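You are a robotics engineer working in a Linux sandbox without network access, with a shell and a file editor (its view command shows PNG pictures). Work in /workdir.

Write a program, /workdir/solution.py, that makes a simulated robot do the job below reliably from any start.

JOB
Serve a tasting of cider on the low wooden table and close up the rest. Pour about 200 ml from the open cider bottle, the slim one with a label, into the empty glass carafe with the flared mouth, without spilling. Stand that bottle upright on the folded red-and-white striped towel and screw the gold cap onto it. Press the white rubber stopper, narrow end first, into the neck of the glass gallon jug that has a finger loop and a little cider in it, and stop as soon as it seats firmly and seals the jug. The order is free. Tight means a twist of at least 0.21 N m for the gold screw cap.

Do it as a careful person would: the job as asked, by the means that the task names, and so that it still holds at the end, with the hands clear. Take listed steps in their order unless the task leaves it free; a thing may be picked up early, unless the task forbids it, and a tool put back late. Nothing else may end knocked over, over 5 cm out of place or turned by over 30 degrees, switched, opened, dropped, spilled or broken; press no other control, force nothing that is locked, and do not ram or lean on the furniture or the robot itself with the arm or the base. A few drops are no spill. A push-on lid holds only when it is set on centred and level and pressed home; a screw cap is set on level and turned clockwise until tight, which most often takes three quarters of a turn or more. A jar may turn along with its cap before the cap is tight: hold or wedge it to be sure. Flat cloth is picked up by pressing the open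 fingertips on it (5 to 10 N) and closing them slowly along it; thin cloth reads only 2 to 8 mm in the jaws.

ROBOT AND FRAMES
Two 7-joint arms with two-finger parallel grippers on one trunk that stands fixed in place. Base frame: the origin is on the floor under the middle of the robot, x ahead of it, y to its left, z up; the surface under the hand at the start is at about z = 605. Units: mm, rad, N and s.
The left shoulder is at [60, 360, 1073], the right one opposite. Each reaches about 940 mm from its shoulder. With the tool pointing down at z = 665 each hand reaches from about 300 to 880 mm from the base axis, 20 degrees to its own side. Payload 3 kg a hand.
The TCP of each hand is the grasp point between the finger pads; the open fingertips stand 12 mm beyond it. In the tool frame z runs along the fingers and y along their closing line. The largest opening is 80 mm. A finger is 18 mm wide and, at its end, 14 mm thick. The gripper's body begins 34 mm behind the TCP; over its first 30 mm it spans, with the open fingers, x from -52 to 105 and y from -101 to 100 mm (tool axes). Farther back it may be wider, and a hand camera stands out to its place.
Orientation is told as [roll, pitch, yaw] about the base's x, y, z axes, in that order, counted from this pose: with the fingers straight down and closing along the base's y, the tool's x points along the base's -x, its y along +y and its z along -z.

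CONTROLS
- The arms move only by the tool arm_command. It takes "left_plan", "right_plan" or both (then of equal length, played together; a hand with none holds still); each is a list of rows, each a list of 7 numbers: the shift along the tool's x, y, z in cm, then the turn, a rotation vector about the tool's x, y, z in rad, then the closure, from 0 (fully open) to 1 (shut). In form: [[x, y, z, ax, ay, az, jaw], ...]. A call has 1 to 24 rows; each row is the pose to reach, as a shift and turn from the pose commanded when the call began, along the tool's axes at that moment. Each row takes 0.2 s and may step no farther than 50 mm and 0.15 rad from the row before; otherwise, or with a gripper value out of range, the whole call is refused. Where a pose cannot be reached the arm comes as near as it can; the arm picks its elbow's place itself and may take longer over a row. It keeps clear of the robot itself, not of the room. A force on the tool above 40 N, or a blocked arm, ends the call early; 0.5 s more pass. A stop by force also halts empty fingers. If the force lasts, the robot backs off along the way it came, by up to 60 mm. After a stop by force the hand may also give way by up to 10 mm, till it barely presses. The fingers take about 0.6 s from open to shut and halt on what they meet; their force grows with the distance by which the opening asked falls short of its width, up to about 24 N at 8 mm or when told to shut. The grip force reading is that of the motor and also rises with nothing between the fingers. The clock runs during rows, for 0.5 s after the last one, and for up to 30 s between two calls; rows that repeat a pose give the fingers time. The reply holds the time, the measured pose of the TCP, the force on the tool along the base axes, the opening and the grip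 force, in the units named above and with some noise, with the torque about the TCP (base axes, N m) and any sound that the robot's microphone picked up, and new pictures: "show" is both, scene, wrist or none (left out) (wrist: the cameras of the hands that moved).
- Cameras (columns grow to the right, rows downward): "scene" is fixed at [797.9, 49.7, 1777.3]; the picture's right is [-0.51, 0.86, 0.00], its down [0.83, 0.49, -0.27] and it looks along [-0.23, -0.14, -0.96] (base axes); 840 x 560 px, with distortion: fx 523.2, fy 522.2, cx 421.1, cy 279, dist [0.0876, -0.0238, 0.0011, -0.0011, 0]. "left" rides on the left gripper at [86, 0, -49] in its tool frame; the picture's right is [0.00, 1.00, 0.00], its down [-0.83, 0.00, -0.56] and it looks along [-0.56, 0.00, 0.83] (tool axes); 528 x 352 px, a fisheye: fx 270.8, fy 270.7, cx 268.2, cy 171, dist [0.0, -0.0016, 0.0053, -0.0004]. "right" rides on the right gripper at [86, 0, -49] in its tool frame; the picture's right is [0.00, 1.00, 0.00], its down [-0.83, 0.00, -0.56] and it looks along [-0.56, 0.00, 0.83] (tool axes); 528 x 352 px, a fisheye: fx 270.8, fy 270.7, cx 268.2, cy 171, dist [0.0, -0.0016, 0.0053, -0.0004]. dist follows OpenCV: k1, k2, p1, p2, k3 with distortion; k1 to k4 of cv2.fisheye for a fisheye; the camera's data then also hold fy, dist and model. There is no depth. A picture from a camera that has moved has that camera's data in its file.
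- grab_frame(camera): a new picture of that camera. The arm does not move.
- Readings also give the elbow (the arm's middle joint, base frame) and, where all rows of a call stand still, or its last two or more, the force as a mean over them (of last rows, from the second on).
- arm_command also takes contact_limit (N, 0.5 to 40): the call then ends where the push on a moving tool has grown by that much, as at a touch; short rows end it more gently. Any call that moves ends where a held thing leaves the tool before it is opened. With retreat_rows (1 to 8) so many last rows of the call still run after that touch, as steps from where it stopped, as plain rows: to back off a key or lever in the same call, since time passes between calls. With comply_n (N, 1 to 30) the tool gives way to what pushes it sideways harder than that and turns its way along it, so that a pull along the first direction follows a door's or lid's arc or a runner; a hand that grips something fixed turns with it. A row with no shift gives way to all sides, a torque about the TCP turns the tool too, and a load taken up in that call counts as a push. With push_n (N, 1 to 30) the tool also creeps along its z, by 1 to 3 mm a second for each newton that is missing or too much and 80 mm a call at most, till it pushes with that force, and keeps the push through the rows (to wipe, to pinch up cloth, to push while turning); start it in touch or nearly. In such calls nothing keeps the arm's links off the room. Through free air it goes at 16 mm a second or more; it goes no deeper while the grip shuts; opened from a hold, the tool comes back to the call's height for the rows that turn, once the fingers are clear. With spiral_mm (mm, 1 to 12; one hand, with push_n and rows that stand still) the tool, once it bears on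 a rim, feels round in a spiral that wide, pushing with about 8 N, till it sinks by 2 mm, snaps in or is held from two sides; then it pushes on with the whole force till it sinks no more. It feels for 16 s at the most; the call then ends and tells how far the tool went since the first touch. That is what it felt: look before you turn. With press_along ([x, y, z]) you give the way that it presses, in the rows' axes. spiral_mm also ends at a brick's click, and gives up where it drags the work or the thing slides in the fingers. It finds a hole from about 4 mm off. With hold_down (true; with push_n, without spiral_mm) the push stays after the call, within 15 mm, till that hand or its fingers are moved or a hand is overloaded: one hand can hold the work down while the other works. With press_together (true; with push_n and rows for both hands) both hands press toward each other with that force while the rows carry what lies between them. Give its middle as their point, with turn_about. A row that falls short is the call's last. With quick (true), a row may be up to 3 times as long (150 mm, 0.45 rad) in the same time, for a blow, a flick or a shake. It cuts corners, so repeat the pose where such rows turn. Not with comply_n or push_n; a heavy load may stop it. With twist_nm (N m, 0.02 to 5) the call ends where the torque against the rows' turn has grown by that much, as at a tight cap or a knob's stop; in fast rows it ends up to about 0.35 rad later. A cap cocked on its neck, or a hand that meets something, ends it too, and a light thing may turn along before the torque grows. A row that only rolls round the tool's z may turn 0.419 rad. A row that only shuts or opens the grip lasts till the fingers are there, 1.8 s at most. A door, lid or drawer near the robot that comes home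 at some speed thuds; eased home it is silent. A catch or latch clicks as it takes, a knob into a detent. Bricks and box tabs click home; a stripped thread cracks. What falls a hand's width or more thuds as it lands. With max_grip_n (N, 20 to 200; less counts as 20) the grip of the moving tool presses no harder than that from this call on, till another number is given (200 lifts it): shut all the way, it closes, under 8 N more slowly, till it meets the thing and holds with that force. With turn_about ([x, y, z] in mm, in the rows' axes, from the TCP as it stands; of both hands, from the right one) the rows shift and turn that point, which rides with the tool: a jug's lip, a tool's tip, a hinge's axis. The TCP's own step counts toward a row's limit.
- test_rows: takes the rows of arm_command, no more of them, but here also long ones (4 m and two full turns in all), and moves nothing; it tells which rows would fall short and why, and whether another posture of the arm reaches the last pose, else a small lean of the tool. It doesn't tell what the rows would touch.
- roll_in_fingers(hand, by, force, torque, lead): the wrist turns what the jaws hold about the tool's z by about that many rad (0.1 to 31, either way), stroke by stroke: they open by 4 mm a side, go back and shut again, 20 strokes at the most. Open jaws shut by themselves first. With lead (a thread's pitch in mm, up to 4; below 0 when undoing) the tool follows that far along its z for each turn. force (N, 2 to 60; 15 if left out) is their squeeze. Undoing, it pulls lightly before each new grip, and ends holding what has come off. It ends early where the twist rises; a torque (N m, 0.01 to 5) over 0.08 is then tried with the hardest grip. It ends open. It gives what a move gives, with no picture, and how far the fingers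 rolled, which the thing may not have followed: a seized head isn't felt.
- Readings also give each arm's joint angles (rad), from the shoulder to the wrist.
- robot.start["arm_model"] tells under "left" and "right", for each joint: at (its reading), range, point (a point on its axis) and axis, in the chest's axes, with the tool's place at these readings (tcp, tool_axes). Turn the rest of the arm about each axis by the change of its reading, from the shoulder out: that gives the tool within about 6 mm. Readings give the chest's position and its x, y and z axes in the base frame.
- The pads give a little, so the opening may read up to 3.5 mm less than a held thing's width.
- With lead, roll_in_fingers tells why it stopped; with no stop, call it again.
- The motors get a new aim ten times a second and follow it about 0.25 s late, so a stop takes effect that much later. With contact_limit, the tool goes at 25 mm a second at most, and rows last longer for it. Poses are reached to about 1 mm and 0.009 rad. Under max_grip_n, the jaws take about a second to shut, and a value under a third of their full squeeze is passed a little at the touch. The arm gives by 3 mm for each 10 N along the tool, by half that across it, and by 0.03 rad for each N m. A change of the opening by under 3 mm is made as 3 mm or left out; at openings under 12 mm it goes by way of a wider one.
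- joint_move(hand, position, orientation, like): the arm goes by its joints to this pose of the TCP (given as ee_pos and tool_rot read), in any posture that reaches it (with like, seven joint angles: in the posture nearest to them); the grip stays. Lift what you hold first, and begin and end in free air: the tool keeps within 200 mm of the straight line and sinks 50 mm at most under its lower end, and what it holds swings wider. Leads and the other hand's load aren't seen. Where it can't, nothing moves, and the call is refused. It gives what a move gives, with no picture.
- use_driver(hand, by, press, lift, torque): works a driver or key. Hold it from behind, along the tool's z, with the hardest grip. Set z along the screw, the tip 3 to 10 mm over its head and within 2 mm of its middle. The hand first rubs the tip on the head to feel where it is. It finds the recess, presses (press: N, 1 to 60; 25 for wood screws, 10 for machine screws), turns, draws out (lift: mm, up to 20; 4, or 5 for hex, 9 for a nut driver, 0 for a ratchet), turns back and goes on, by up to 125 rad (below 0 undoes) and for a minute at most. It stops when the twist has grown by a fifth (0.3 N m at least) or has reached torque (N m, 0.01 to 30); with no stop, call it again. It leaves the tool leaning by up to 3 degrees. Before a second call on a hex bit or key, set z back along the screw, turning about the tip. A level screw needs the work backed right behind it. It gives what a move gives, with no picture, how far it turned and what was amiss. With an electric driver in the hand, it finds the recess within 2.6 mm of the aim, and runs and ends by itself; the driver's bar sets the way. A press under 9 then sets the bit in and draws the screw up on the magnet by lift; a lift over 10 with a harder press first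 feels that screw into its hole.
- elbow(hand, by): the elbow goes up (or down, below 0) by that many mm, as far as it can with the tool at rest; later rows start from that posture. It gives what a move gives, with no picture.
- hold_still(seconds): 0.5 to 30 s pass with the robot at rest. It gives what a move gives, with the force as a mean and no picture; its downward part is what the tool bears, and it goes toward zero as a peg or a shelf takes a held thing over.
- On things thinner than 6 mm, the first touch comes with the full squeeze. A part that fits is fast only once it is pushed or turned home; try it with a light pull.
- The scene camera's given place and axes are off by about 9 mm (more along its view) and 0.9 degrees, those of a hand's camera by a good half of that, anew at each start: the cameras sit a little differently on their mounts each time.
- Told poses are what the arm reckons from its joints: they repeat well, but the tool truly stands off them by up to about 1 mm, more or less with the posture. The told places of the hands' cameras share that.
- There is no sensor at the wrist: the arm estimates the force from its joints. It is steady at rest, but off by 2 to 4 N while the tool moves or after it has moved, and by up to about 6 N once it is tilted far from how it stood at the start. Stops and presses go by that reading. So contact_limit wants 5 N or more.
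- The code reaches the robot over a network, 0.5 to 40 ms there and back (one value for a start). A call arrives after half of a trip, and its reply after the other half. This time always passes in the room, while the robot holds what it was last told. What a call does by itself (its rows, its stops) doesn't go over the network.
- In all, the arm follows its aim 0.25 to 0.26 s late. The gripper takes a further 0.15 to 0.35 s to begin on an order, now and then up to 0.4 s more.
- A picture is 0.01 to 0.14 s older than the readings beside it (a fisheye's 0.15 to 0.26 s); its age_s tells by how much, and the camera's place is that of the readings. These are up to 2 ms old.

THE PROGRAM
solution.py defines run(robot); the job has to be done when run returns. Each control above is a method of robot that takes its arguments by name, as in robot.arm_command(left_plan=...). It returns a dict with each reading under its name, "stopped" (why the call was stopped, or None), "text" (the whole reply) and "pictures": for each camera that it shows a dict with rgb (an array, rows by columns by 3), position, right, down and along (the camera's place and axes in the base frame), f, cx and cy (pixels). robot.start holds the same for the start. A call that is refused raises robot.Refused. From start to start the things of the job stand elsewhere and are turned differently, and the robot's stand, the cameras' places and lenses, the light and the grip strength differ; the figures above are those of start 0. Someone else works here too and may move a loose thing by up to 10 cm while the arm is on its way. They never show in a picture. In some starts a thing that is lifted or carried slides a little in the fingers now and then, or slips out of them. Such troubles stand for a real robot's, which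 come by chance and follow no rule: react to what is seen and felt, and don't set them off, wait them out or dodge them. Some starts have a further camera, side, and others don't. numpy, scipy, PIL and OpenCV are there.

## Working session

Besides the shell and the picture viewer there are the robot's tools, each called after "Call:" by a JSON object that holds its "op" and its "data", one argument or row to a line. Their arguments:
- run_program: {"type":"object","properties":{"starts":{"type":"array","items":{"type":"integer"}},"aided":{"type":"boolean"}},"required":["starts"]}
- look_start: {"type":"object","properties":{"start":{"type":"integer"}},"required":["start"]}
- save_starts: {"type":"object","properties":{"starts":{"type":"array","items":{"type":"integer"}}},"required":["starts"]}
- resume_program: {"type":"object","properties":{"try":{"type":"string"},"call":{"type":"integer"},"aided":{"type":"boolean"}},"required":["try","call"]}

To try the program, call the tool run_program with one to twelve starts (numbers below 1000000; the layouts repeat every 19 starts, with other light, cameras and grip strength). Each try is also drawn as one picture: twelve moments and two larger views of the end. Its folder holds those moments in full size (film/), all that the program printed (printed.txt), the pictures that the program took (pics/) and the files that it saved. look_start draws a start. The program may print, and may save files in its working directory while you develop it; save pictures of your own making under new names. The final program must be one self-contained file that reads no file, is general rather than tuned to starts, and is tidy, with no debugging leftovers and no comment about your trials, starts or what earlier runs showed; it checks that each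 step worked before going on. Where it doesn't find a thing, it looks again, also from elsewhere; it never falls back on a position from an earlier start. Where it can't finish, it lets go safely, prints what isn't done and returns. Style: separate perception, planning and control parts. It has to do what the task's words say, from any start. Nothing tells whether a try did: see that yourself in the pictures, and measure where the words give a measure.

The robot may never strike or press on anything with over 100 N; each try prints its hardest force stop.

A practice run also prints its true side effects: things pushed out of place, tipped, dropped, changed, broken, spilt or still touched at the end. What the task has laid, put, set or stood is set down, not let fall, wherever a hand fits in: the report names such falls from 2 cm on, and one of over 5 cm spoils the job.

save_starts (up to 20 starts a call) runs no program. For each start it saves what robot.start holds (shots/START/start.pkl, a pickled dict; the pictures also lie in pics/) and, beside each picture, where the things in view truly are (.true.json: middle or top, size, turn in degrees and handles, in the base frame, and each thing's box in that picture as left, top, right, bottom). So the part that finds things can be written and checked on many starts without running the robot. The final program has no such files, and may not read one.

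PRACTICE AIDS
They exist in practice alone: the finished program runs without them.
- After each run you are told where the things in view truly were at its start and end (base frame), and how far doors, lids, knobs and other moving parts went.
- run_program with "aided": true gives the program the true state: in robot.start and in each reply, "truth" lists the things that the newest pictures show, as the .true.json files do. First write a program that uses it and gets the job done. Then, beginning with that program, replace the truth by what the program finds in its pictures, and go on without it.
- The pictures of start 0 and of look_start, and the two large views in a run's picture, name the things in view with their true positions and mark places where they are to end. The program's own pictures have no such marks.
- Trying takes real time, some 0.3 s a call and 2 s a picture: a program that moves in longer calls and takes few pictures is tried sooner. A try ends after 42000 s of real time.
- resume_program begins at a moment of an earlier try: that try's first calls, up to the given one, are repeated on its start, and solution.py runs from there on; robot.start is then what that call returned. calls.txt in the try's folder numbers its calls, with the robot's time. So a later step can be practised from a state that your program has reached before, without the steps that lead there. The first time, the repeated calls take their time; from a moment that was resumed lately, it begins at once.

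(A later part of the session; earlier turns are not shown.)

```bash
cd /workdir && cat src/a_head.py src/b_shapes.py src/c_perception.py
```

```text
"""Pour a tasting of cider, cap the bottle, stand it on the towel and stopper the jug.

Units are mm, rad, N, s and ml. Places are in the base frame unless a name says otherwise.
"""
import warnings
from dataclasses import dataclass
from functools import cached_property

import cv2
import numpy as np
from scipy.ndimage import map_coordinates
from scipy.optimize import minimize
from scipy.spatial.transform import Rotation

HANDS = ("left", "right")
SIDE = {"left": 1.0, "right": -1.0}
OTHER = {"left": "right", "right": "left"}
TABLE_Z = 605.0
UP = np.array([0.0, 0.0, 1.0])
TOOL_DOWN = np.diag([-1.0, 1.0, -1.0])


class Trouble(Exception):
    """A step could not be done."""


class NoWay(Trouble):
    """No safe motion leads on from how things stand or are held."""


class Hopeless(Trouble):
    """Starting the step afresh would not mend it."""


# ----------------------------------------------------------------------------------------------
# Geometry
# ----------------------------------------------------------------------------------------------

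def unit(v):
    v = np.asarray(v, float)
    return v / np.linalg.norm(v, axis=-1, keepdims=True)


def turn(vector):
    return Rotation.from_rotvec(vector).as_matrix()


def turn_vector(matrix):
    return Rotation.from_matrix(matrix).as_rotvec()


def squared_up(matrix):
    return Rotation.from_matrix(matrix).as_matrix()


def about_z(angle):
    return turn(np.multiply.outer(angle, UP))


def heading(angle):
    return np.stack([np.cos(angle), np.sin(angle), np.zeros_like(angle)], -1)


def at_height(xy, z):
    xy = np.asarray(xy, float)[..., :2]
    return np.concatenate([xy, np.broadcast_to(z, xy.shape[:-1])[..., None]], -1)


def grid_around(centre, reach, step):
    ticks = np.arange(-reach, reach + step / 2, step)
    return np.stack(np.meshgrid(ticks, ticks, indexing="ij"), -1).reshape(-1, 2) + centre


def combinations(*axes):
    return [a.ravel() for a in np.meshgrid(*axes, indexing="ij")]


CAMERA_PLACE = np.array([85.8, 0.0, -47.6])
CAMERA_AXES = squared_up(np.array([[0, 1, 0], [-0.8262, 0, -0.5634], [-0.5634, 0, 0.8262]]).T)


def from_above(yaw, lean=0.0):
    """Tool axes with the fingers down, the hand leaning toward yaw about their closing line."""
    return about_z(yaw) @ TOOL_DOWN @ turn(np.multiply.outer(lean, [0.0, 1.0, 0.0]))


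def from_the_side(yaw):
    """Tool axes with the fingers level, pointing along yaw, and the camera underneath."""
    return about_z(yaw) @ np.array([[0.0, 0.0, 1.0], [0.0, 1.0, 0.0], [-1.0, 0.0, 0.0]])


def yaw_of(axes):
    """The yaw of a tool that points down or lies level."""
    return np.arctan2(-axes[0, 1], axes[1, 1])


def looking(eye, target, picture_down):
    """Tool pose that puts the hand camera at eye, looking at target."""
    along = unit(np.subtract(target, eye))
    right = unit(np.cross(picture_down, along))
    axes = np.stack([right, np.cross(along, right), along], -1) @ CAMERA_AXES.T
    return eye - axes @ CAMERA_PLACE, axes


# ----------------------------------------------------------------------------------------------
# The things of the job
# ----------------------------------------------------------------------------------------------

class Shape:
    """A round thing: its (height, radius) profile and the (height, radius, samples) rings that show."""

    def __init__(self, profile, rings, spacing=10.0, opaque=False):
        self.heights, self.radii = np.array(profile, float).T
        self.height, self.radius = self.heights[-1], self.radii.max()
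        self.rings, self.opaque = rings, opaque
        self.levels = np.arange(self.heights[0] + spacing / 2, self.height, spacing)

    def radius_at(self, height):
        return np.interp(height, self.heights, self.radii)

    def outline(self, eye):
        """Edge points, their outward directions and weights, for eyes given in the thing's own frame."""
        bearing, distance = np.arctan2(eye[:, 1:2], eye[:, :1]), np.hypot(eye[:, :1], eye[:, 1:2]) + 1e-6
        radius = self.radius_at(self.levels)
        slope = (self.radius_at(self.levels + 2) - self.radius_at(self.levels - 2)) / 4
        facing = np.clip((radius - slope * (self.levels - eye[:, 2:])) / distance, -1, 1)
        parts = []
        for side in (1, -1):
            out = heading(bearing + side * np.arccos(facing))
            parts.append((out * radius[:, None] + np.outer(self.levels, UP), out - np.outer(slope, UP),
                          np.sqrt(1 - facing ** 2)))
        for height, ring, count in self.rings:
            around = (np.arange(count) + 0.5) * 2 * np.pi / count
            points = heading(bearing + around) * ring + height * UP
            face_on = (eye[:, 2:] - height) * (height - self.height / 2) > 0
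            shown = face_on | (np.cos(around) * distance > ring) | (not self.opaque)
            parts.append((points, np.cross(heading(bearing + around + np.pi / 2), points - eye[:, None]), shown))
        points, outward, weights = (np.concatenate(column, 1) for column in zip(*parts))
        return points, unit(outward), weights


SHAPES = {
    "bottle": Shape([(3, 37), (170, 36), (182, 34), (200, 28.5), (220, 21), (240, 15), (250, 13.5), (280, 13.5)],
                    [(278, 13.5, 12), (5, 37, 16)]),
    "carafe": Shape([(3, 48), (115, 48), (140, 41), (160, 34), (180, 28.5), (197, 27), (210, 28), (250, 36)],
                    [(248, 34, 32), (3, 48, 16)]),
    "jug": Shape([(3, 75), (100, 77), (178, 77), (190, 75), (200, 69), (220, 55), (240, 37), (255, 22), (262, 19),
                  (305, 21)], [(303, 21, 12), (28, 77, 24)]),
    "carboy": Shape([(20, 120), (300, 115), (320, 110), (340, 97), (372, 28), (430, 28)],
                    [(22, 120, 24), (107, 117, 24), (182, 115, 24), (261, 114, 24)], 20.0),
    "stopper": Shape([(0, 15.2), (32.5, 19.4)], [(32.5, 18.9, 32), (0, 15.0, 32)], 4.0, opaque=True),
    "cap": Shape([(0, 15.6), (15.5, 15.6)], [(15.5, 15.2, 32), (0, 15.6, 32)], 4.0, opaque=True),
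}
MOUTHS = {
    "bottle": Shape([(215, 22.5), (240, 14.5), (250, 12.5), (280, 12.5)], [(280, 12.3, 24)], 5.0),
    "jug": Shape([(285, 20.5), (305, 22)], [(305, 20.5, 32)], 5.0),
}
# Upright cylinders, as (radius, height), that enclose each thing.
ENVELOPES = {
    "bottle": [(37, 200), (29, 235), (17, 285)],
    "carafe": [(49, 160), (38, 250)],
    "jug": [(82, 290), (40, 326)],
    "carboy": [(128, 375), (45, 445)],
    "stopper": [(20, 34)],
    "cap": [(16, 16)],
    "towel": [(112, 18)],
    "unseen": [(190, 326)],
}
GLASSWARE = ("bottle", "carafe", "jug", "carboy")
TOWEL_SIDE, TOWEL_HEIGHT = 160.0, 17.0
CARAFE_BORE, CARAFE_FLOOR, BOTTLE_FLOOR = 45.3, 6.0, 12.5
GRASP_HEIGHT = 130.0      # of the fingers above the bottle's foot


@dataclass
class Stance:
    """Where a round thing is, in the base frame or a tool's: its foot and the way that its axis points."""
    foot: np.ndarray
    axis: np.ndarray

    def point(self, height):
        return self.foot + np.multiply.outer(height, self.axis)

    def balls(self, shape):
        heights = np.linspace(min(25.0, shape.height / 2), shape.height - 8, 1 + int(shape.height // 30))
        return np.c_[self.point(heights), shape.radius_at(heights) + 3]


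def standing(xy, z=TABLE_Z):
    return Stance(at_height(xy, z), UP)


def floor_under(places, things):
    """The height of what a thing at each of the places stands on: the table or the towel."""
    off_towel = np.linalg.norm(np.asarray(places)[..., :2] - things.get("towel", np.inf), axis=-1)
    return TABLE_Z + TOWEL_HEIGHT * (off_towel < 0.4 * TOWEL_SIDE)


@dataclass
class Grip:
    """How a thing is meant to sit in the tool's frame, and the opening that the fingers then read."""
    foot: tuple
    frame: np.ndarray
    width: float

    def stance(self, slide=0.0):
        """The stance after the thing has slid down along its axis."""
        return Stance(self.foot - np.multiply.outer(slide, self.frame[:, 2]), self.frame[:, 2])


GRIPS = {
    "bottle": Grip((GRASP_HEIGHT, 0.0, 4.5), from_the_side(0.0).T, 73.0),
    "stopper": Grip((0.0, 0.0, 28.0), TOOL_DOWN, 38.0),
    "cap": Grip((0.0, 0.0, 14.5), TOOL_DOWN, 31.5),
}

# ----------------------------------------------------------------------------------------------
# Perception
# ----------------------------------------------------------------------------------------------

NO_BALLS = np.zeros((0, 4))
FIELD_OF_VIEW = 1.04      # rad off the axis; the corners beyond it are dark
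TABLE_AREA = (290.0, 1090.0, -500.0, 400.0)
TABLE_MIDDLE = (420.0, 860.0, -260.0, 220.0)
WOOD, GOLD, WHITE, RED = range(4)
PLAIN_SCORES = {"carboy": 0.4, "jug": 0.55, "carafe": 0.5, "bottle": 0.42, "towel": 0.8, "stopper": 0.85, "cap": 0.85,
                "mouth": 0.25}
FOUND, GONE = 0.6, 0.3
FARTHEST_MOVE = 120.0
SEEMING_SLIDE = 2.3       # the bevels of a held closure make it look lower by this much

# Straight edges of the open finger at +y, from end to end in the tool's frame, bright side to the right.
FINGER_EDGES = np.array([
    [9.24, -47.68, 10.50, 9.41, -47.71, -3.70], [9.04, -46.53, -4.57, -8.99, -46.21, -4.81],
    [7.22, -37.89, 11.71, 7.26, -47.59, 11.85], [9.27, -52.81, -3.72, 9.54, -52.55, 9.90],
    [11.65, -62.61, -21.19, 9.86, -53.62, -4.73], [-8.31, -46.07, -3.93, -8.63, -53.65, -18.25],
    [10.78, -63.32, -30.68, 10.92, -63.20, -21.07]]).reshape(-1, 2, 3)


def area_grid(area, step):
    return np.stack(np.meshgrid(np.arange(*area[:2], step), np.arange(*area[2:], step), indexing="ij"), -1)


def blurred(image, sigma):
    return cv2.GaussianBlur(image, (0, 0), sigma)


def sample(image, pixels):
    """The image's values at any array of (column, row) places; zero outside."""
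    flat = pixels.reshape(-1, 2).astype(np.float32)
    padded = np.concatenate([flat, np.zeros((-len(flat) % 1024, 2), np.float32)]).reshape(-1, 1024, 2)
    values = cv2.remap(image, padded, None, cv2.INTER_LINEAR)
    return values.reshape(-1, *image.shape[2:])[:len(flat)].reshape(pixels.shape[:-1] + image.shape[2:])


def ramp(values, low, high):
    return np.clip((values - low) / (high - low), 0, 1)


def steps_in(profile):
    """For each sample, how much higher the profile is after it than before it."""
    return np.correlate(np.pad(profile, 6, "edge"), np.r_[-np.ones(6), 0, np.ones(6)] / 6, "valid")


def finger_balls(opening):
    """Balls in the tool's frame that cover the hand as its own camera sees it."""
    finger = [(0, 5, 6, 12), (0, 5, -5, 12), (0, 14, -14, 14), (0, 20, -27, 15)]
    return np.array([(x, side * (opening / 2 + y), z, radius) for x, y, z, radius in finger for side in (1, -1)]
                    + [(0, y, -64, 36) for y in (-100, -70, -35, 0, 35, 70, 100)], float)


def placed(balls, place, axes):
    return np.c_[place + balls[:, :3] @ axes.T, balls[:, 3]]


class View:
    """A picture of a hand camera. Balls that stand for the arms hide what lies behind them."""

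    def __init__(self, picture, mount=np.zeros(6), wood=np.zeros(2), balls=NO_BALLS):
        self.picture, self.wood, self.balls = picture, wood, balls
        self.rgb = picture["rgb"].astype(np.float32)
        self.focal, self.centre = np.array([picture["f"], picture["fy"]]), np.array([picture["cx"], picture["cy"]])
        self.told_axes = squared_up(np.c_[picture["right"], picture["down"], picture["along"]])
        self.mounted(mount)

    def mounted(self, mount):
        """Correct the told pose by a shift and a turn along the camera's own axes."""
        self.mount = mount
        self.eye, self.axes = self.picture["position"] + self.told_axes @ mount[:3], self.told_axes @ turn(mount[3:])
        return self

    def in_tool_frame(self):
        right, down, along = CAMERA_AXES.T
        return View(dict(self.picture, position=CAMERA_PLACE, right=right, down=down, along=along), self.mount, self.wood)

    def stretch(self, angle):
        return np.polyval([*self.picture["dist"][3::-1], 1.0], angle ** 2)

    def project(self, points):
        local = (points - self.eye) @ self.axes
        across = np.hypot(local[..., 0], local[..., 1]) + 1e-9
        angle = np.arctan2(across, local[..., 2])
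        return local[..., :2] * (angle * self.stretch(np.minimum(angle, 1.3)) / across)[..., None] * self.focal + self.centre

    def depth_behind(self, balls):
        """How far the camera sees, for every fourth pixel."""
        rows, columns = np.mgrid[:self.rgb.shape[0]:4, :self.rgb.shape[1]:4]
        flat = (np.stack([columns, rows], -1) - self.centre) / self.focal
        bent = np.linalg.norm(flat, axis=-1, keepdims=True) + 1e-9
        angle = bent / self.stretch(bent)
        rays = np.concatenate([flat / bent * np.sin(angle), np.cos(angle)], -1) @ self.axes.T
        offsets = balls[:, :3] - self.eye
        along = rays @ offsets.T
        inside = balls[:, 3] ** 2 - (offsets ** 2).sum(1) + along ** 2
        front = along - np.sqrt(np.maximum(inside, 0))
        depth = np.where((inside > 0) & (front > 0), front, 5000.0).min(-1, initial=5000.0)
        depth[angle[..., 0] > FIELD_OF_VIEW] = 0
        return depth.astype(np.float32)

    @cached_property
    def depth(self):
        return self.depth_behind(self.balls)

    def shows(self, points, pixels, depth=None):
        """1 for the points that are in plain sight, else 0."""
        nearness = 1 / np.maximum(self.depth if depth is None else depth, 1) - 1
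        return (sample(nearness, pixels / 4) + 1) * np.linalg.norm(points - self.eye, axis=-1) < 1

    @cached_property
    def edges(self):
        """Edge direction as a doubled angle, with a length near 1 on any clear edge."""
        smooth = blurred(np.sqrt(self.rgb), 0.7)
        across, down = cv2.Sobel(smooth, -1, 1, 0), cv2.Sobel(smooth, -1, 0, 1)
        parts = [across ** 2 - down ** 2, 2 * across * down, across ** 2 + down ** 2]
        tensor = blurred(np.dstack([part.sum(2) for part in parts]), 0.7)
        return tensor[..., :2] / (tensor[..., 2:] + 6 * np.median(tensor[..., 2]) + 1e-6)

    @cached_property
    def tint(self):
        """Log ratios of red to green and of green to blue, less those of the table's wood."""
        light = np.log(blurred(self.rgb, 0.8) + 4)
        return (light[..., :2] - light[..., 1:] - self.wood).astype(np.float32)

    @cached_property
    def colours(self):
        """How much each pixel looks like wood, gold, white and red."""
        red, yellow = self.tint[..., 0], self.tint[..., 1]
        return np.dstack([ramp(np.hypot(red, 0.6 * yellow), 0.17, 0.1),
                          ramp(yellow, 0.2, 0.45),
                          ramp(-red - yellow, 0.17, 0.3) * ramp(self.rgb.mean(2), 30, 60),
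                          ramp(red - yellow, 0.14, 0.45) * ramp(red, -0.2, -0.05)]).astype(np.float32)


def about_the_tcp(change):
    """A camera mount that is turned about the TCP, not about the lens."""
    pivot = -CAMERA_AXES.T @ CAMERA_PLACE
    return np.r_[change[:3] + pivot - turn(change[3:]) @ pivot, change[3:]]


def mount_from_fingers(views):
< truncated lines 361-386 >
...min(fits, key=lambda fit: misfit(fit, slopes[0.9])) * scale)


def mount_from_grain(views, mount):
    """The mount, tilted about the TCP till the table's grain agrees between the views."""
    table, grains, seen = at_height(area_grid(TABLE_AREA, 3.0), TABLE_Z).reshape(-1, 3), [], 0
    for view in views:
        far = cv2.resize(view.depth, view.rgb.shape[1::-1]) > 4000
        bare = cv2.erode((far & (view.colours[..., WOOD] > 0.1)).astype(np.float32), np.ones((11, 11)))
        light = np.log(view.rgb.mean(2) + 8)
        grain = blurred(light, 1.0) - blurred(light, 3.0)
        grains.append(np.dstack([np.tanh(grain / (2.2 * np.median(np.abs(grain[bare > 0])))) * bare, bare]))
        seen = seen + sample(bare, view.mounted(mount).project(table))
    table = table[seen > 1.5]

    def tilted(milliradians):
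        tilt = about_the_tcp(np.r_[0, 0, 0, milliradians / 1000, 0])
        return np.r_[tilt[:3] + turn(tilt[3:]) @ mount[:3], turn_vector(turn(tilt[3:]) @ turn(mount[3:]))]

    def discord(milliradians):
        grain, bare = np.array([sample(image, view.mounted(tilted(milliradians)).project(table))
                                for view, image in zip(views, grains)]).transpose(2, 0, 1)
        return -(grain.sum(0) ** 2 - (grain ** 2).sum(0)).sum() / ((grain ** 2 * (bare.sum(0) - bare)).sum() + 1e-6)

    guess = min(grid_around(0, 16, 4.0), key=discord)
    simplex = guess + np.array([[0, 0], [2, 0], [0, 2]])
    return tilted(minimize(discord, guess, method="Nelder-Mead", options=dict(initial_simplex=simplex, xatol=0.1, fatol=1)).x)


def calibrate(views):
    """A camera's mount and its tint of wood, from views of the table with the fingers open."""
    middle = at_height(area_grid(TABLE_MIDDLE, 10.0), TABLE_Z)
    wood = np.median(np.concatenate([sample(view.tint, view.project(middle))[view.shows(middle, view.project(middle))]
                                     for view in views]), 0)
    views = [View(view.picture, wood=wood, balls=view.balls) for view in views]
    return mount_from_grain(views, mount_from_fingers(views)), wood


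def outline_match(views, shape, feet, frames=None, blur=0.0):
    """For each foot, how well the shape's outline lies on edges, and in how many views' worth it shows."""
    match, shown, whole = 0.0, 0.0, 0.0
    for view in views:
        if frames is None:
            points, outward, weights = shape.outline(view.eye - feet)
        else:
            points, outward, weights = shape.outline(((view.eye - feet)[:, None] @ frames)[:, 0])
            points, outward = points @ frames.swapaxes(-1, -2), outward @ frames.swapaxes(-1, -2)
        points = points + feet[:, None]
        pixels = view.project(points)
        across, down = np.moveaxis(view.project(points + 0.2 * outward) - pixels, -1, 0)
        edges = sample(blurred(view.edges, blur) if blur else view.edges, pixels)
        agreement = (edges[..., 0] * (across ** 2 - down ** 2) + edges[..., 1] * 2 * across * down) / (across ** 2 + down ** 2 + 1e-12)
        visible = weights * view.shows(points, pixels)
        match, shown, whole = match + (agreement * visible).sum(1), shown + visible.sum(1), whole + weights.sum(1)
    return match / (shown + 0.15 * whole), len(views) * shown / whole


@dataclass
class Sighting:
    """The best place found for a thing, how well it fits there and in how many views' worth it shows."""
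    xy: np.ndarray
    score: float
    shown: float


def refined(views, shape, xy, reach, z=TABLE_Z):
    """The upright shape's best place within reach of xy."""
    for span, step in ((reach, max(reach / 7, 0.75)), (1.5, 0.25)):
        places = grid_around(xy, span, step)
        scores, shown = outline_match(views, shape, at_height(places, z))
        best = scores.argmax()
        xy = places[best]
    return Sighting(xy, scores[best], shown[best])


def apart_from(places, things, margin):
    """Which of the places lie clear of the footprints of the things."""
    clear = np.ones(len(places), bool)
    for name, xy in things.items():
        radius = TOWEL_SIDE / 2 if name == "towel" else SHAPES[name].radius
        clear &= np.linalg.norm(places - xy, axis=1) > radius + margin
    return clear


def glass_balls(things):
    return np.vstack([NO_BALLS] + [standing(things[name]).balls(SHAPES[name]) for name in GLASSWARE if name in things])


def area_around(xy, reach):
    return xy[0] - reach, xy[0] + reach, xy[1] - reach, xy[1] + reach


def find_glass(views, name, area, things):
    shape = SHAPES[name]
    places = area_grid(area, 7.0).reshape(-1, 2)
    feet = at_height(places, floor_under(places, things))
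    scores = np.concatenate([outline_match(views, shape, part, blur=1.5)[0]
                             for part in np.array_split(feet, 1 + len(feet) // 2000)])
    taken = {other: xy for other, xy in things.items() if other in GLASSWARE}
    best = feet[np.argmax(scores - ~apart_from(places, taken, shape.radius - 15))]
    return refined(views, shape, best[:2], 5.0, best[2])


class ColourMap:
    """The views' colours laid onto a level plane over an area and a border around it."""

    def __init__(self, views, area, step, border, z, things):
        cells = at_height(area_grid(np.add(area, np.array([-1, 1, -1, 1]) * border * step), step), z)
        self.colours, self.shown = 0.0, 0.0
        for view in views:
            pixels = view.project(cells)
            through_glass = ~view.shows(cells, pixels, view.depth_behind(glass_balls(things)))
            weight = (view.shows(cells, pixels) * np.where(through_glass, 0.15, 1.0)).astype(np.float32)
            self.colours, self.shown = self.colours + sample(view.colours, pixels) * weight[..., None], self.shown + weight
        self.inner = (slice(border, -border),) * 2
        self.places = cells[self.inner].reshape(-1, 3)[:, :2]
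        self.offsets = grid_around(0, border * step, step).reshape(2 * border + 1, -1, 2)

    def mean(self, image, patch):
        """The image's mean under the patch, for each place of the area."""
        return cv2.filter2D(image, -1, (patch / patch.sum()).astype(np.float32))[self.inner].ravel()

    def share(self, colour, patch):
        return self.mean(self.colours[..., colour], patch) / (self.mean(self.shown, patch) + 0.15)

    def best(self, scores, patch):
        index = scores.argmax()
        return Sighting(self.places[index], scores[index], self.mean(self.shown, patch)[index])


def find_small(views, name, area, things):
    """The cap or the stopper, however it lies: a spot of its colour with wood around it."""
    plane = ColourMap(views, area, 2.5, 20, TABLE_Z + SHAPES[name].height / 2, things)
    radius = np.linalg.norm(plane.offsets, axis=-1)
    spot, ring, colour = radius < 17, (radius > 34) & (radius < 48), GOLD if name == "cap" else WHITE
    scores = (plane.share(colour, spot) - 1.5 * plane.share(colour, ring)) * ramp(plane.share(WOOD, ring), 0.1, 0.4)
    return plane.best(scores * apart_from(plane.places, things, 10), spot)


def find_towel(views, area, things):
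    """A square of cloth with red stripes in it and wood around it."""
    plane = ColourMap(views, area, 4.0, 36, TABLE_Z + TOWEL_HEIGHT / 2, things)
    red, white, wood = (plane.colours[..., colour] / (plane.shown + 0.15) for colour in (RED, WHITE, WOOD))
    cloth, sightings = 2.5 * red + 0.3 * white - wood, []
    for angle in np.radians(np.arange(0, 90, 10)):
        out = np.abs(plane.offsets @ about_z(angle)[:2, :2]).max(-1) - TOWEL_SIDE / 2
        inside, around = ramp(out, 2, -2), ramp(out, 2, 6) * (out < 26)
        scores = (plane.mean(cloth, inside) - 0.6 * plane.mean(cloth, around)) * ramp(plane.mean(red, inside), 0.01, 0.08)
        sightings.append(plane.best(scores, inside))
    return max(sightings, key=lambda sighting: sighting.score)


def find_worktop(views, things):
    """The outline of the largest stretch of bare wood."""
    plane = ColourMap(views, TABLE_AREA, 10.0, 2, TABLE_Z, things)
    patch = np.ones((3, 3))
    bare = (plane.share(WOOD, patch) > 0.7) & (plane.mean(plane.shown, patch) > 2.5)
    patches = cv2.connectedComponents(bare.reshape(area_grid(TABLE_AREA, 10.0).shape[:2]).astype(np.uint8))[1].ravel()
    largest = 1 + np.argmax(np.bincount(patches, minlength=2)[1:])
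    return cv2.convexHull(np.vstack([plane.places[patches == largest], *things.values()]).astype(np.float32))


def find(views, name, area, things):
    """Search an area for one thing, given the known places. A plain sighting scores about 1."""
    others = {other: xy for other, xy in things.items() if other != name}
    if name == "towel":
        sighting = find_towel(views, area, others)
    else:
        sighting = (find_glass if name in GLASSWARE else find_small)(views, name, area, others)
    return Sighting(sighting.xy, sighting.score / PLAIN_SCORES[name], sighting.shown)


def seems_moved(views, name, things):
    """Whether the views show the thing plainly somewhere else than in its known place."""
    here = find(views, name, area_around(things[name], 3.5), things)
    if here.shown < 0.6 or here.score > 0.8:
        return False
    best = find(views, name, area_around(things[name], FARTHEST_MOVE), things)
    return best.score > max(FOUND, here.score + 0.3) and np.linalg.norm(best.xy - things[name]) > 10


@dataclass
class Attitude:
    """How a closure rests on the table: its middle, its axis's tilt from upright, and where its top points."""
    middle: np.ndarray
    tilt: float
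    bearing: float
    score: float


def best_attitude(views, shape, middle, tilt, bearings):
    """The place near the middle and the bearing at which a closure with that tilt fits best."""
    for reach, step, blur in ((14.0, 2.0, 1.5), (2.5, 0.5, 0.0)):
        middles = at_height(grid_around(middle[:2], reach, step), middle[2])
        frames = about_z(bearings) @ turn([0.0, tilt, 0.0])
        scores = np.array([outline_match(views, shape, middles - shape.height / 2 * frame[:, 2], frame, blur)[0]
                           for frame in frames])
        way, place = np.unravel_index(scores.argmax(), scores.shape)
        middle, bearing = middles[place], bearings[way]
        bearings = bearing + np.linspace(-0.2, 0.2, 7)
    return Attitude(middle, tilt, bearing, scores.max())


def closure_attitude(views, name, foot):
    """Whether the cap or stopper near a point stands upright, on its head, or lies on its side."""
    shape = SHAPES[name]
    on_end, on_side = foot + shape.height / 2 * UP, foot + shape.radii.mean() * UP
    lying = np.arctan2(shape.height, np.ptp(shape.radii))
    fits = [best_attitude(views, shape, on_end, tilt, np.zeros(1)) for tilt in (0.0, np.pi)]
    fits.append(best_attitude(views, shape, on_side, lying, np.radians(np.arange(0, 360, 15.0))))
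    return max(fits, key=lambda fit: fit.score - 0.02 * (fit.tilt > 0))


def slide_of_closure(view, name):
    """How far the cap or stopper has slid down in the fingers of the hand that took the view."""
    slides, x, y = combinations(np.arange(-6, 18, 0.5), [-1.2, 0.0, 1.2], [-0.7, 0.0, 0.7])
    feet = GRIPS[name].stance(slides).foot + np.c_[x, y, 0 * x]
    scores = outline_match([view.in_tool_frame()], SHAPES[name], feet, GRIPS[name].frame, 0.8)[0]
    return slides[np.argmax(scores - 0.002 * np.abs(slides))] - SEEMING_SLIDE


def slide_by_outline(view, stance):
    """Roughly how much lower than its supposed stance the upright bottle hangs."""
    slides, aside = combinations(np.arange(-10, 60, 1.5), np.arange(-6, 6.1, 1.5))
    feet = stance.point(-slides) + np.outer(aside, unit(np.cross(UP, view.eye - stance.foot)))
    scores, shown = outline_match([view], SHAPES["bottle"], feet)
    return slides[scores.argmax()] * (shown.mean() > 0.4)


def slide_by_cider(view, stance):
    """How far beyond its supposed foot the tilted bottle ends, going by where its cider does; 0 if that is hidden."""
    sight, heights, around = view.eye - stance.foot, np.arange(-50.0, 40.0), np.linspace(-0.7, 0.7, 15)[:, None]
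    aside = unit(np.cross(stance.axis, sight))
    outermost = np.cross(aside, stance.axis) * np.sign(sight @ stance.axis)
    arcs = stance.point(heights)[:, None] + SHAPES["bottle"].radius * (np.cos(around) * outermost + np.sin(around) * aside)
    pixels = view.project(arcs)
    rise = steps_in(np.median(ramp(sample(view.tint, pixels)[..., 1], -0.25, 0.0), 1))
    end = rise.argmax()
    if rise[end] < 0.45 or view.shows(arcs, pixels)[max(end - 6, 0):end + 6].mean() < 0.8:
        return 0.0
    return BOTTLE_FLOOR - heights[end]


def crossed_bearings(views, shape, xy, z=TABLE_Z):
    """Where the lines of sight to an upright shape cross, which small faults of the shape do not shift."""
    sightings = [refined([view], shape, xy, 9.0, z) for view in views]
    points = np.array([sighting.xy for sighting in sightings])
    along = unit(points - [view.eye[:2] for view in views])
    weights = np.array([max(sighting.score, 0.01) ** 2 for sighting in sightings])[:, None, None]
    trust = weights * (np.eye(2) - 0.95 * along[:, :, None] * along[:, None, :])
    crossing = np.linalg.solve(trust.sum(0), (trust @ points[..., None]).sum(0))[:, 0]
    return Sighting(crossing, np.mean([sighting.score for sighting in sightings]) / PLAIN_SCORES["mouth"], len(views))


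WALL_HEIGHTS = np.arange(-8, 60, 0.5)


def carafe_walls(view, carafe):
    """The log colours of the carafe's near wall and of its far wall, at each of WALL_HEIGHTS."""
    bearing, around = np.arctan2(*(view.eye[:2] - carafe)[::-1]), np.linspace(-0.8, 0.8, 17)
    angles = np.array([bearing + around, bearing + np.pi + 0.7 * around])
    walls = at_height(carafe, TABLE_Z) + CARAFE_BORE * heading(angles)[:, None] + np.outer(WALL_HEIGHTS, UP)[:, None]
    return np.log(sample(view.rgb, view.project(walls)) + 6).mean(2)


def steepest_drop(profile, low, high):
    return WALL_HEIGHTS[np.argmin(np.where((WALL_HEIGHTS >= low) & (WALL_HEIGHTS <= high), steps_in(profile), np.inf))]


def cider_in_carafe(walls, empty_walls):
    """The volume in the carafe, from where its walls differ from how they looked when it was empty.

    Seen from a little above, the amber of the near wall deepens steadily from the floor up to the surface.
    """
    heights, (near, far) = WALL_HEIGHTS, walls - empty_walls
    exposure = np.median(near[:10], 0)
    amber, shade = (near - exposure) @ [1, 0, -1], -(far - exposure).mean(1)
    peak = np.argmax(amber - 0.008 * np.maximum(heights - CARAFE_FLOOR, 0))
    rising = (heights < heights[peak]) & (amber > 0.06) & (amber < 0.3)
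    if amber[peak] < 0.3 or rising.sum() < 3:
        return 200 * float(np.clip(amber[heights < 25].max() - 0.03, 0, 0.3))
    floor = np.clip(np.polyfit(amber[rising], heights[rising], 1)[1], CARAFE_FLOOR - 5, CARAFE_FLOOR + 5)
    level = steepest_drop(amber, heights[peak], heights[peak] + 14)
    level = 0.6 * level + 0.4 * steepest_drop(shade, level - 6, level + 6)
    return np.pi * CARAFE_BORE ** 2 * (level - floor - 0.5) / 1000
```

```bash
cd /workdir && sed -n 140,175p src/c_perception.py; cat src/d_plan.py src/e_moves.py
```

```text
    pivot = -CAMERA_AXES.T @ CAMERA_PLACE
    return np.r_[change[:3] + pivot - turn(change[3:]) @ pivot, change[3:]]


def mount_from_fingers(views):
    """The mount that lays the edges of the open fingers onto their mean picture."""
    ends = np.concatenate([FINGER_EDGES, FINGER_EDGES[:, ::-1] * [1, -1, 1]])
    points = (ends[:, :1] + (ends[:, 1:] - ends[:, :1]) * np.linspace(0.12, 0.88, 12)[:, None]).reshape(-1, 3)
    onward = points + np.repeat(0.1 * unit(ends[:, 1] - ends[:, 0]), 12, axis=0)
    whiteness = np.mean([np.sqrt(view.rgb.min(2)) for view in views], 0)
    camera, scale = views[0].in_tool_frame(), np.array([1, 1, 1, 0.003, 0.003, 0.003])

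    def misfit(change, slopes, shifts=np.zeros(3)):
        camera.mounted(about_the_tcp(change * scale))
        moved = (shifts @ CAMERA_AXES.T)[..., None, :]
        pixels = camera.project(points - moved)
        along = unit(camera.project(onward - moved) - pixels)
        down, across = (map_coordinates(slope, np.moveaxis(pixels, -1, 0)[::-1], order=1) for slope in slopes)
        rise = down * along[..., 0] - across * along[..., 1]
        fingers = (np.sign(rise) * np.sqrt(np.abs(rise) + 0.05)).reshape(*rise.shape[:-1], 2, -1).mean(-1)
        return 2e-4 * change[3:] @ change[3:] - fingers.mean(-1) + 0.25 * np.ptp(fingers, axis=-1)

    slopes = {sigma: np.gradient(blurred(whiteness, sigma)) for sigma in (3, 2, 0.9)}
    shifts = np.stack(combinations(np.arange(-15, 15.1, 1.25), np.arange(-15, 15.1, 1.25), np.arange(-24, 25, 3.0)), 1)
    fits = []
    for shift in shifts[np.argsort(misfit(np.zeros(6), slopes[3], shifts))[:3]]:
        change = np.r_[shift, 0, 0, 0]
        for sigma in (2, 0.9):
            change = minimize(misfit, change, (slopes[sigma],), "Powell", options=dict(xtol=1e-2, ftol=1e-5)).x
        fits.append(change)
    return about_the_tcp(min(fits, key=lambda fit: misfit(fit, slopes[0.9])) * scale)


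def mount_from_grain(views, mount):
    """The mount, tilted about the TCP till the table's grain agrees between the views."""
    table, grains, seen = at_height(area_grid(TABLE_AREA, 3.0), TABLE_Z).reshape(-1, 3), [], 0
# ----------------------------------------------------------------------------------------------
# Planning
# ----------------------------------------------------------------------------------------------

# Balls (x, y, z, radius) in the left tool's frame; the right hand is their mirror image.
FINGER_BALLS = [(0, y, z, 11) for y in (-46, 46) for z in (2, -14)]
PALM_BALLS = ([(0, y, z, 31) for y in (-72, -36, 0, 36, 72) for z in (-65, -75)]
              + [(0, y, -48, 14) for y in (-86, -56, 56, 86)]
              + [(0, -58, -28, 11), (0, 58, -28, 11), (86, 0, -54, 24), (55, 0, -80, 14), (-38, 0, -55, 20)])
WRIST_BALLS = [(0, 0, -125, 46), (0, 0, -165, 46), (0, 0, -207, 50), (0, 0, -240, 48),
               (-42, 42, -130, 36), (0, -80, -105, 20)]
TOOL_BALLS = np.array(FINGER_BALLS + PALM_BALLS + WRIST_BALLS, float)
HAND_BALLS = len(FINGER_BALLS) + len(PALM_BALLS)

BEAM_FRONT, BEAM_TOP = 190.0, 745.0
POLE = (-60.0, 0.0, 45.0, 1800.0)
EASY_POSTURE = np.array([0.0, 0.3, 0.0, 1.8, 0.0, 1.3, -0.8])
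POSTURE_SPREAD = np.array([0.6, 0.5, 0.6, 0.4, 1.2, 0.6, 1.5])
STRETCHED_ELBOW = 0.5
RANDOM = np.random.default_rng(0)
LEAST_ROOM, AMPLE_ROOM = 5.0, 45.0
LEAST_PLAY, AMPLE_PLAY = 0.1, 0.45
# Ways to carry the bottle, as (swerve, rise, price): straight, around either side, over everything.
DETOURS = [(0, 0, 0), (110, 0, 10), (-110, 0, 10), (220, 0, 20), (-220, 0, 20), (0, 290, 45)]


class Arm:
    """Kinematics of one arm; every method takes a batch of postures."""

    def __init__(self, start, hand):
        model, chest = start["arm_model"][hand], np.array(start["chest position"])
        self.side = SIDE[hand]
        self.rest = np.array(model["at"])
        self.low, self.high = np.array(model["range"]).T
        self.low[3] = max(self.low[3], STRETCHED_ELBOW)
        self.points = np.vstack([model["point"], model["tcp"]]) + chest
        self.axes = unit(model["axis"])
        self.tool_axes = squared_up(np.array(model["tool_axes"]).T)
        self.cross = np.cross(np.eye(3), self.axes[:, None])

    def forward(self, q):
        """TCP, tool axes, joint points and joint axes."""
        angle = (np.atleast_2d(q) - self.rest)[..., None, None]
        turns = np.eye(3) + np.sin(angle) * self.cross + (1 - np.cos(angle)) * (self.cross @ self.cross)
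        frame = np.broadcast_to(np.eye(3), turns[:, 0].shape)
        place = np.broadcast_to(self.points[0], (len(turns), 3))
        points, axes = [], []
        for joint, link in enumerate(np.diff(self.points, axis=0)):
            points.append(place)
            axes.append(frame @ self.axes[joint])
            frame = frame @ turns[:, joint]
            place = place + frame @ link
        return place, frame @ self.tool_axes, np.stack(points, 1), np.stack(axes, 1)

    def step_toward(self, q, place, axes, damping=1e-4):
        """The smallest joint change toward a pose, which is how the robot follows rows."""
        tcp, tool, points, joint_axes = self.forward(q)
        columns = np.concatenate([np.cross(joint_axes, tcp[:, None] - points) / 1000, joint_axes], 2)
        miss = np.c_[(place - tcp) / 1000, turn_vector(axes @ tool.transpose(0, 2, 1))]
        gram = columns.transpose(0, 2, 1) @ columns + damping * np.eye(6)
        return (columns @ np.linalg.solve(gram, miss[..., None]))[..., 0], np.abs(miss).max(1)

    def solve(self, q, place, axes):
        """Postures that reach the poses from the guesses q, and which of them succeeded."""
        for damping in [1e-2] * 22 + [1e-4] * 14:
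            change, miss = self.step_toward(q, place, axes, damping)
            change *= np.minimum(1, 0.5 / (np.abs(change).max(1, keepdims=True) + 1e-9))
            q = np.clip(q + change, self.low + 1.5 * LEAST_PLAY, self.high - 1.5 * LEAST_PLAY)
        return q, miss < 1e-3

    def play(self, q):
        """How far the nearest joint is from its limit."""
        return np.minimum(q - self.low, self.high - q).min(-1)

    def balls(self, q, load=NO_BALLS):
        """Centres and radii of balls that enclose the load, hand, wrist and links, in that order."""
        tcp, tool, points, axes = self.forward(q)
        shoulder, elbow, wrist = points[:, 1], points[:, 3], points[:, 5]
        upper, fore, inward = -self.side * axes[:, 2], self.side * axes[:, 4], -self.side * axes[:, 5]
        links = [(wrist + inward * 10, 56), (wrist + inward * 72, 54), (wrist + fore * 50 + inward * 80, 40),
                 (wrist + fore * 100 + inward * 75, 38), (wrist + fore * 150 + inward * 55, 42)]
        links += [(wrist + fore * d, 60) for d in (210, 260, 320)]
        links += [(elbow + axes[:, 3] * d, 60) for d in (-50, 0, 50)]
        links += [(shoulder + upper * d, 62) for d in (240, 160, 80, 0)]
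        carried = np.vstack([load, TOOL_BALLS * [1, self.side, 1, 1]])
        centres = np.concatenate([tcp[:, None] + carried[:, :3] @ tool.transpose(0, 2, 1),
                                  np.stack([centre for centre, _ in links], 1)], 1)
        return centres, np.r_[carried[:, 3], [radius for _, radius in links]]

    def body(self, q, load=NO_BALLS):
        """The balls of all the postures in one list."""
        centres, radii = self.balls(q, load)
        return np.c_[centres.reshape(-1, 3), np.tile(radii, len(centres))]


def gap_to_cylinder(centres, x, y, radius, top):
    out, over = np.hypot(centres[..., 0] - x, centres[..., 1] - y) - radius, centres[..., 2] - top
    return np.hypot(np.maximum(out, 0), np.maximum(over, 0)) + np.minimum(np.maximum(out, over), 0)


def detour(start, goal, aside, rise):
    """Three poses that lead from each start pose to its goal pose."""
    way, swing = goal[0] - start[0], turn_vector(start[1].transpose(0, 2, 1) @ goal[1])
    offset = aside * unit(np.cross(UP, way + 1e-6)) + rise * UP
    shares = (0.0, 1.0) if rise else (0.25, 0.75)
    return [(start[0] + way * share + offset, start[1] @ turn(swing * share)) for share in shares] + [goal]


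@dataclass
class Choices:
    """Candidate motions: for each its option's number, first and last posture, and worst margins."""
    option: np.ndarray
    first: np.ndarray
    last: np.ndarray
    room: np.ndarray
    play: np.ndarray

    def __len__(self):
        return len(self.option)

    def take(self, index):
        return Choices(*(column[index] for column in vars(self).values()))

    def fork(self, count):
        """Each choice repeated count times, numbered anew."""
        forked = self.take(np.repeat(np.arange(len(self)), count))
        forked.option = np.arange(len(forked))
        return forked

    def merit(self):
        return np.minimum(self.room, AMPLE_ROOM) + 80 * np.minimum(self.play, AMPLE_PLAY)


class Planner:
    """Finds motions of one arm among the things on the table and the other arm."""

    def __init__(self, arm, posture, places, other_balls, load=NO_BALLS):
        self.arm, self.posture, self.places, self.load = arm, posture, places, load
        self.other_centres, self.other_radii = other_balls[:, :3], other_balls[:, 3]

    def room(self, q, touching=()):
        """Least gap to anything. The hand and its load may come up to the things named in touching."""
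        centres, radii = self.arm.balls(q, self.load)
        tips, hand = len(self.load) + len(FINGER_BALLS), len(self.load) + HAND_BALLS
        gap = centres[..., 2] - TABLE_Z + 15
        gap[:, :tips] += 35
        gap[:, :hand] += 15
        gap = np.minimum(gap, np.hypot(np.maximum(centres[..., 0] - BEAM_FRONT, 0),
                                       np.maximum(centres[..., 2] - BEAM_TOP, 0)))
        gap = np.minimum(gap, gap_to_cylinder(centres, *POLE))
        for name, xy in self.places:
            first = hand if name in touching else 0
            for radius, height in ENVELOPES[name]:
                near = gap_to_cylinder(centres[:, first:], xy[0], xy[1], radius, TABLE_Z + height)
                gap[:, first:] = np.minimum(gap[:, first:], near)
        apart = (centres ** 2).sum(-1)[..., None] - 2 * centres @ self.other_centres.T + (self.other_centres ** 2).sum(1)
        gap = np.minimum(gap, (np.sqrt(np.maximum(apart, 0)) - self.other_radii).min(-1) - 20)
        return (gap - radii).min(1)

    def staying(self):
        """The one choice of going on from the present posture."""
        q = self.posture[None]
        return Choices(np.arange(1), q, q, np.full(1, np.inf), np.full(1, np.inf))

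    def entering(self, place, axes, guesses=14, touching=()):
        """Choices of posture for each of the poses."""
        count = len(axes)
        option = np.repeat(np.arange(count), guesses)
        q = EASY_POSTURE + RANDOM.normal(size=(len(option), 7)) * POSTURE_SPREAD
        q[::guesses] = self.posture
        q, solved = self.arm.solve(np.clip(q, self.arm.low, self.arm.high),
                                   np.broadcast_to(place, (count, 3))[option], axes[option])
        room = self.room(q, touching)
        return Choices(option, q, q, room, self.arm.play(q)).take(solved & (room > LEAST_ROOM))

    def following(self, choices, route, touching=()):
        """The choices that can go on along the route: straight moves to one pose per option."""
        for place, axes in route:
            if not len(choices):
                break
            place = place[choices.option] if np.ndim(place) == 2 else place
            axes = axes[choices.option] if np.ndim(axes) == 3 else axes
            q, room, play = choices.last, choices.room, choices.play
            tcp, tool = self.arm.forward(q)[:2]
            swing = turn_vector(tool.transpose(0, 2, 1) @ axes)
            steps = 1 + int(max(np.linalg.norm(place - tcp, axis=1).max() / 25, np.linalg.norm(swing, axis=1).max() / 0.13))
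            for share in np.arange(1, steps + 1) / steps:
                before, aim = q, (tcp + (place - tcp) * share, tool @ turn(swing * share))
                for _ in range(2):
                    change, miss = self.arm.step_toward(q, *aim)
                    q = q + change
                smooth = (miss < 0.01) & (np.abs(q - before).max(1) < 0.4)
                room = np.minimum(room, self.room(q, touching))
                play = np.where(smooth, np.minimum(play, self.arm.play(q)), -1)
            choices = Choices(choices.option, choices.first, q, room, play)
            choices = choices.take((room > LEAST_ROOM) & (play > LEAST_PLAY))
        return choices

    def trace(self, route):
        """The postures that the arm passes along the route."""
        q = [self.posture[None]]
        for place, axes in route:
            tcp, tool = (part[0] for part in self.arm.forward(q[-1])[:2])
            swing = turn_vector(tool.T @ axes)
            steps = 1 + int(max(np.linalg.norm(place - tcp) / 70, np.linalg.norm(swing) / 0.3))
            for share in np.arange(1, steps + 1) / steps:
                q.append(q[-1])
                for _ in range(3):
                    q[-1] = q[-1] + self.arm.step_toward(q[-1], tcp + (place - tcp) * share, tool @ turn(swing * share))[0]
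        return np.vstack(q)

    def carrying(self, choices, goal, onward=(), touching=()):
        """The best choices for taking the upright bottle to goal and onward, and their route to goal."""
        start, best = self.arm.forward(choices.last)[:2], (-np.inf, choices.take([]), None)
        for aside, rise, price in DETOURS:
            if best[0] > AMPLE_ROOM + 80 * AMPLE_PLAY - 15 - price:
                break
            route = detour(start, goal, aside, rise)
            found = self.ranked(self.following(self.following(choices, route), onward, touching))
            if len(found) and found.merit()[0] - price > best[0]:
                best = found.merit()[0] - price, found, route
        return best[1:]

    def joint_path(self, goal):
        """Postures to pass on the way to goal with room to spare, or None."""
        here = self.posture
        need = min(30.0, self.room(here)[0] - 3, self.room(goal)[0] - 3)
        shares = np.linspace(0, 1, 25)[:, None]
        if self.room(here + (goal - here) * shares).min() > need:
            return [goal]
        spread = RANDOM.uniform(0.15, 0.7, (150, 1))
        vias = here + (goal - here) * RANDOM.uniform(0.2, 0.8, (150, 1)) + spread * RANDOM.normal(size=(150, 7))
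        vias = vias[self.arm.play(vias) > 2 * LEAST_PLAY]
        for via in sorted(vias, key=lambda v: np.linalg.norm(v - here) + np.linalg.norm(v - goal)):
            if self.room(np.vstack([here + (via - here) * shares, via + (goal - via) * shares])).min() > need:
                return [via, goal]
        return None

    def ranked(self, choices, cost=None):
        """The choices from best to worst; cost is a price for each option."""
        worth = choices.merit() - 3 * np.linalg.norm(choices.first - self.posture, axis=1)
        if cost is not None:
            worth = worth - cost[choices.option]
        return choices.take(np.argsort(-worth))


YAWS = np.radians(np.arange(-180, 180, 10.0))
APPROACH = 60.0           # straight way of the open hand onto the bottle
HOVER = 200.0             # of the open hand over the start of that way
LIFT = 50.0
CLEAR_Z = 1000.0          # a hand that points down passes over the glassware from this height on
LIP_RADIUS = 12.0
TILT_OVER_MOUTH = np.radians(55)
LAST_TILT = np.radians(96)
OVER_MOUTH = 45.0         # of a held closure while the hand looks at the mouth
STROKE = 2.4              # rad that the wrist turns the cap by in one go
LOWEST_GRASP = 16.5       # of a leaning hand's TCP over the table
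LEANS = (0.0, -0.38, 0.45, 0.85)          # of a hand that comes down on a closure; farther, it would meet the table
# Leans as the hand grips a closure and as it sets it down: pairs that turn it up, and pairs that only move it.
MOVING_LEANS = np.array([(-0.38, 1.0), (0.85, -0.38), (-0.15, 1.0), *zip(LEANS, LEANS)])


def pick(route, option):
    """One option's poses out of a route that has a pose for each option."""
    return [(place[option] if np.ndim(place) == 2 else place, axes[option] if np.ndim(axes) == 3 else axes)
            for place, axes in route]


def raised(pose, height):
    return pose[0] + height * UP, pose[1]


def holding_pose(name, foot, yaw, hold=None):
    """Tool pose that has the held thing upright with its foot at a point."""
    axes = (from_the_side if name == "bottle" else from_above)(yaw)
    return foot - axes @ (hold or GRIPS[name].stance()).foot, axes


def backed_off(pose):
    return pose[0] - APPROACH * pose[1][..., 2] + 20 * UP, pose[1]


def pouring_pose(carafe, yaw, way, tilt, hold):
    """Tool pose for the bottle rolled by tilt to one side (way), its lip over or on its way to the carafe."""
    yaw, way = np.broadcast_arrays(yaw, way)
    forward = -way[..., None] * from_the_side(yaw)[..., 1]
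    axes = from_the_side(yaw) @ about_z(way * tilt)
    lip = hold.point(SHAPES["bottle"].height) - way[..., None] * [0.0, LIP_RADIUS, 0.0]
    share = min(tilt / TILT_OVER_MOUTH, 1.0)
    ahead = np.interp(share, [0, 0.5, 1], [-115, -53, 0])
    over_rim = SHAPES["carafe"].height + 13 + 37 / np.tan(np.clip(tilt, TILT_OVER_MOUTH, np.pi / 2))
    height = np.interp(share, [0.3, 1], [SHAPES["bottle"].height + LIFT, over_rim])
    return at_height(carafe, TABLE_Z + height) + forward * ahead - (axes @ lip[..., None])[..., 0], axes


def tilting_route(carafe, yaw, way, first, last, hold, step=0.24):
    tilts = np.linspace(first, last, 2 + int(abs(last - first) / step))[1:]
    return [pouring_pose(carafe, yaw, way, tilt, hold) for tilt in tilts]


def rolling_route(pose, angle):
    return [(pose[0], pose[1] @ about_z(part)) for part in np.linspace(0, angle, 2 + int(abs(angle)))[1:]]


def plan_descent(planner, name, poses):
    """Ways to come straight down into each of the poses, at the cap or the stopper."""
    choices = planner.entering(at_height(poses[0], CLEAR_Z), poses[1], 6)
    return planner.following(planner.following(choices, [raised(poses, 60)]), [poses], (name,))


def moving_grasps(attitude):
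    """Poses to grip a tipped or cramped closure in, the lean to set it down at, and a price for how little that helps."""
    askew, pair = combinations(YAWS, np.arange(len(MOVING_LEANS)))
    first, last = MOVING_LEANS[pair].T
    useful = (first == last) | (attitude.tilt == np.pi) | (attitude.tilt > 0) & (np.abs(askew) < 0.2)
    place = at_height(attitude.middle, max(attitude.middle[2] + 4, TABLE_Z + LOWEST_GRASP))
    axes = from_above(attitude.bearing + askew - np.pi * (last > first), first)
    price = 60 * np.abs(np.sin(2 * askew) * np.sin(attitude.tilt)) + 20 * np.abs(first) - 300 * np.abs(last - first)
    return (place, axes[useful]), last[useful], price[useful]


def plan_closing(planner, name, vessel, foot, hold, looks):
    """Ways to look at a mouth from sides a quarter turn apart, then to set the closure on it."""
    rim = foot + SHAPES[vessel].height * UP
    above = [holding_pose(name, rim + OVER_MOUTH * UP, YAWS - back * np.pi / 2, hold) for back in range(looks)[::-1]]
    seat = holding_pose(name, rim - 15 * UP, YAWS, hold)
    route = above + [seat] + (rolling_route(seat, STROKE) if name == "cap" else [])
    return planner.following(planner.entering(*raised(above[0], 25), 8), route, (vessel,)), above


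def plan_pour(planner, choices, carafe, hold):
    """Ways to carry the lifted bottle beside the carafe and tilt it, with their route, yaw and way."""
    _, yaw, way = combinations(choices.option, YAWS[::2], [1.0, -1.0])
    found, route = planner.carrying(choices.fork(len(YAWS)), pouring_pose(carafe, yaw, way, 0.0, hold),
                                    tilting_route(carafe, yaw, way, 0.0, LAST_TILT, hold), ("carafe",))
    return found, route, yaw, way


def plan_standing(planner, choices, spots, hold, touching=(), leaving=False):
    """Ways to carry the lifted bottle over one of the spots and lower it, with their route and foot."""
    _, spot, yaw = combinations(choices.option, np.arange(len(spots)), YAWS[::2] if len(spots) > 1 else YAWS)
    feet = np.array(spots)[spot]
    down = holding_pose("bottle", feet, yaw, hold)
    onward = [down] + ([backed_off(down), raised(backed_off(down), HOVER)] if leaving else [])
    found, route = planner.carrying(choices.fork(len(yaw) // len(choices)), raised(down, LIFT), onward, touching)
    return found, route, feet


def plan_bottle_grasp(planner, foot):
    """Ways to take the bottle from the side and lift it, one option for each of YAWS."""
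    grasp = holding_pose("bottle", foot, YAWS)
    choices = planner.following(planner.entering(*raised(backed_off(grasp), HOVER)), [backed_off(grasp)])
    return planner.ranked(planner.following(choices, [grasp, raised(grasp, LIFT)], ("bottle",)))


def plan_lookout(planner, target, points, blockers, elevations, distances, earlier=(), descent=0.0):
    """Ways to camera poses around the target, priced for what hides the points and for eyes used earlier."""
    bearing, elevation, distance = combinations(YAWS, elevations, distances)
    toward_eye = heading(bearing) * np.cos(elevation)[:, None] + np.outer(np.sin(elevation), UP)
    eyes = target + distance[:, None] * toward_eye
    lines = points - eyes[:, None]
    offsets = blockers[:, :3] - eyes[:, None]
    along = lines @ offsets.transpose(0, 2, 1)
    lengths = (lines ** 2).sum(-1, keepdims=True)
    share = np.clip(along / lengths, 0, (TABLE_Z - eyes[:, None, 2:]) / np.minimum(lines[..., 2:], -1))
    gaps = np.sqrt(np.abs((offsets ** 2).sum(-1)[:, None] - 2 * share * along + share ** 2 * lengths)) - blockers[:, 3]
    cost = 150 * ramp(gaps.min(-1, initial=np.inf), 15, 0).mean(1)
    cost += (distance - distances[0]) / 15 + 80 * np.abs(elevation - elevations[0])
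    for eye in earlier:
        cost += 80 * ramp(toward_eye @ unit(eye - target), 0.45, 1.0)
    pose = looking(eyes, target, UP)
    return planner.following(planner.entering(*raised(pose, descent), 5), [pose]), cost, pose


def plan_watch(planner, carafe, yaw, pouring_arm):
    """Ways to a low camera pose that shows the foot of the carafe and the side of the bottle tilted with that yaw."""
    target = at_height(carafe, TABLE_Z + 125)
    points = np.vstack([at_height(grid_around(carafe, 35, 35), TABLE_Z + z) for z in (10, 45)])
    others = [standing(xy).balls(SHAPES[name]) for name, xy in planner.places if name in ("jug", "carboy", "cap", "stopper")]
    return plan_lookout(planner, target, points, np.vstack([pouring_arm, *others]), (0.12, 0.22), (330, 390, 280),
                        target + heading(yaw + np.array([0.5, 1.0, 1.5]) * np.pi), descent=200)
```

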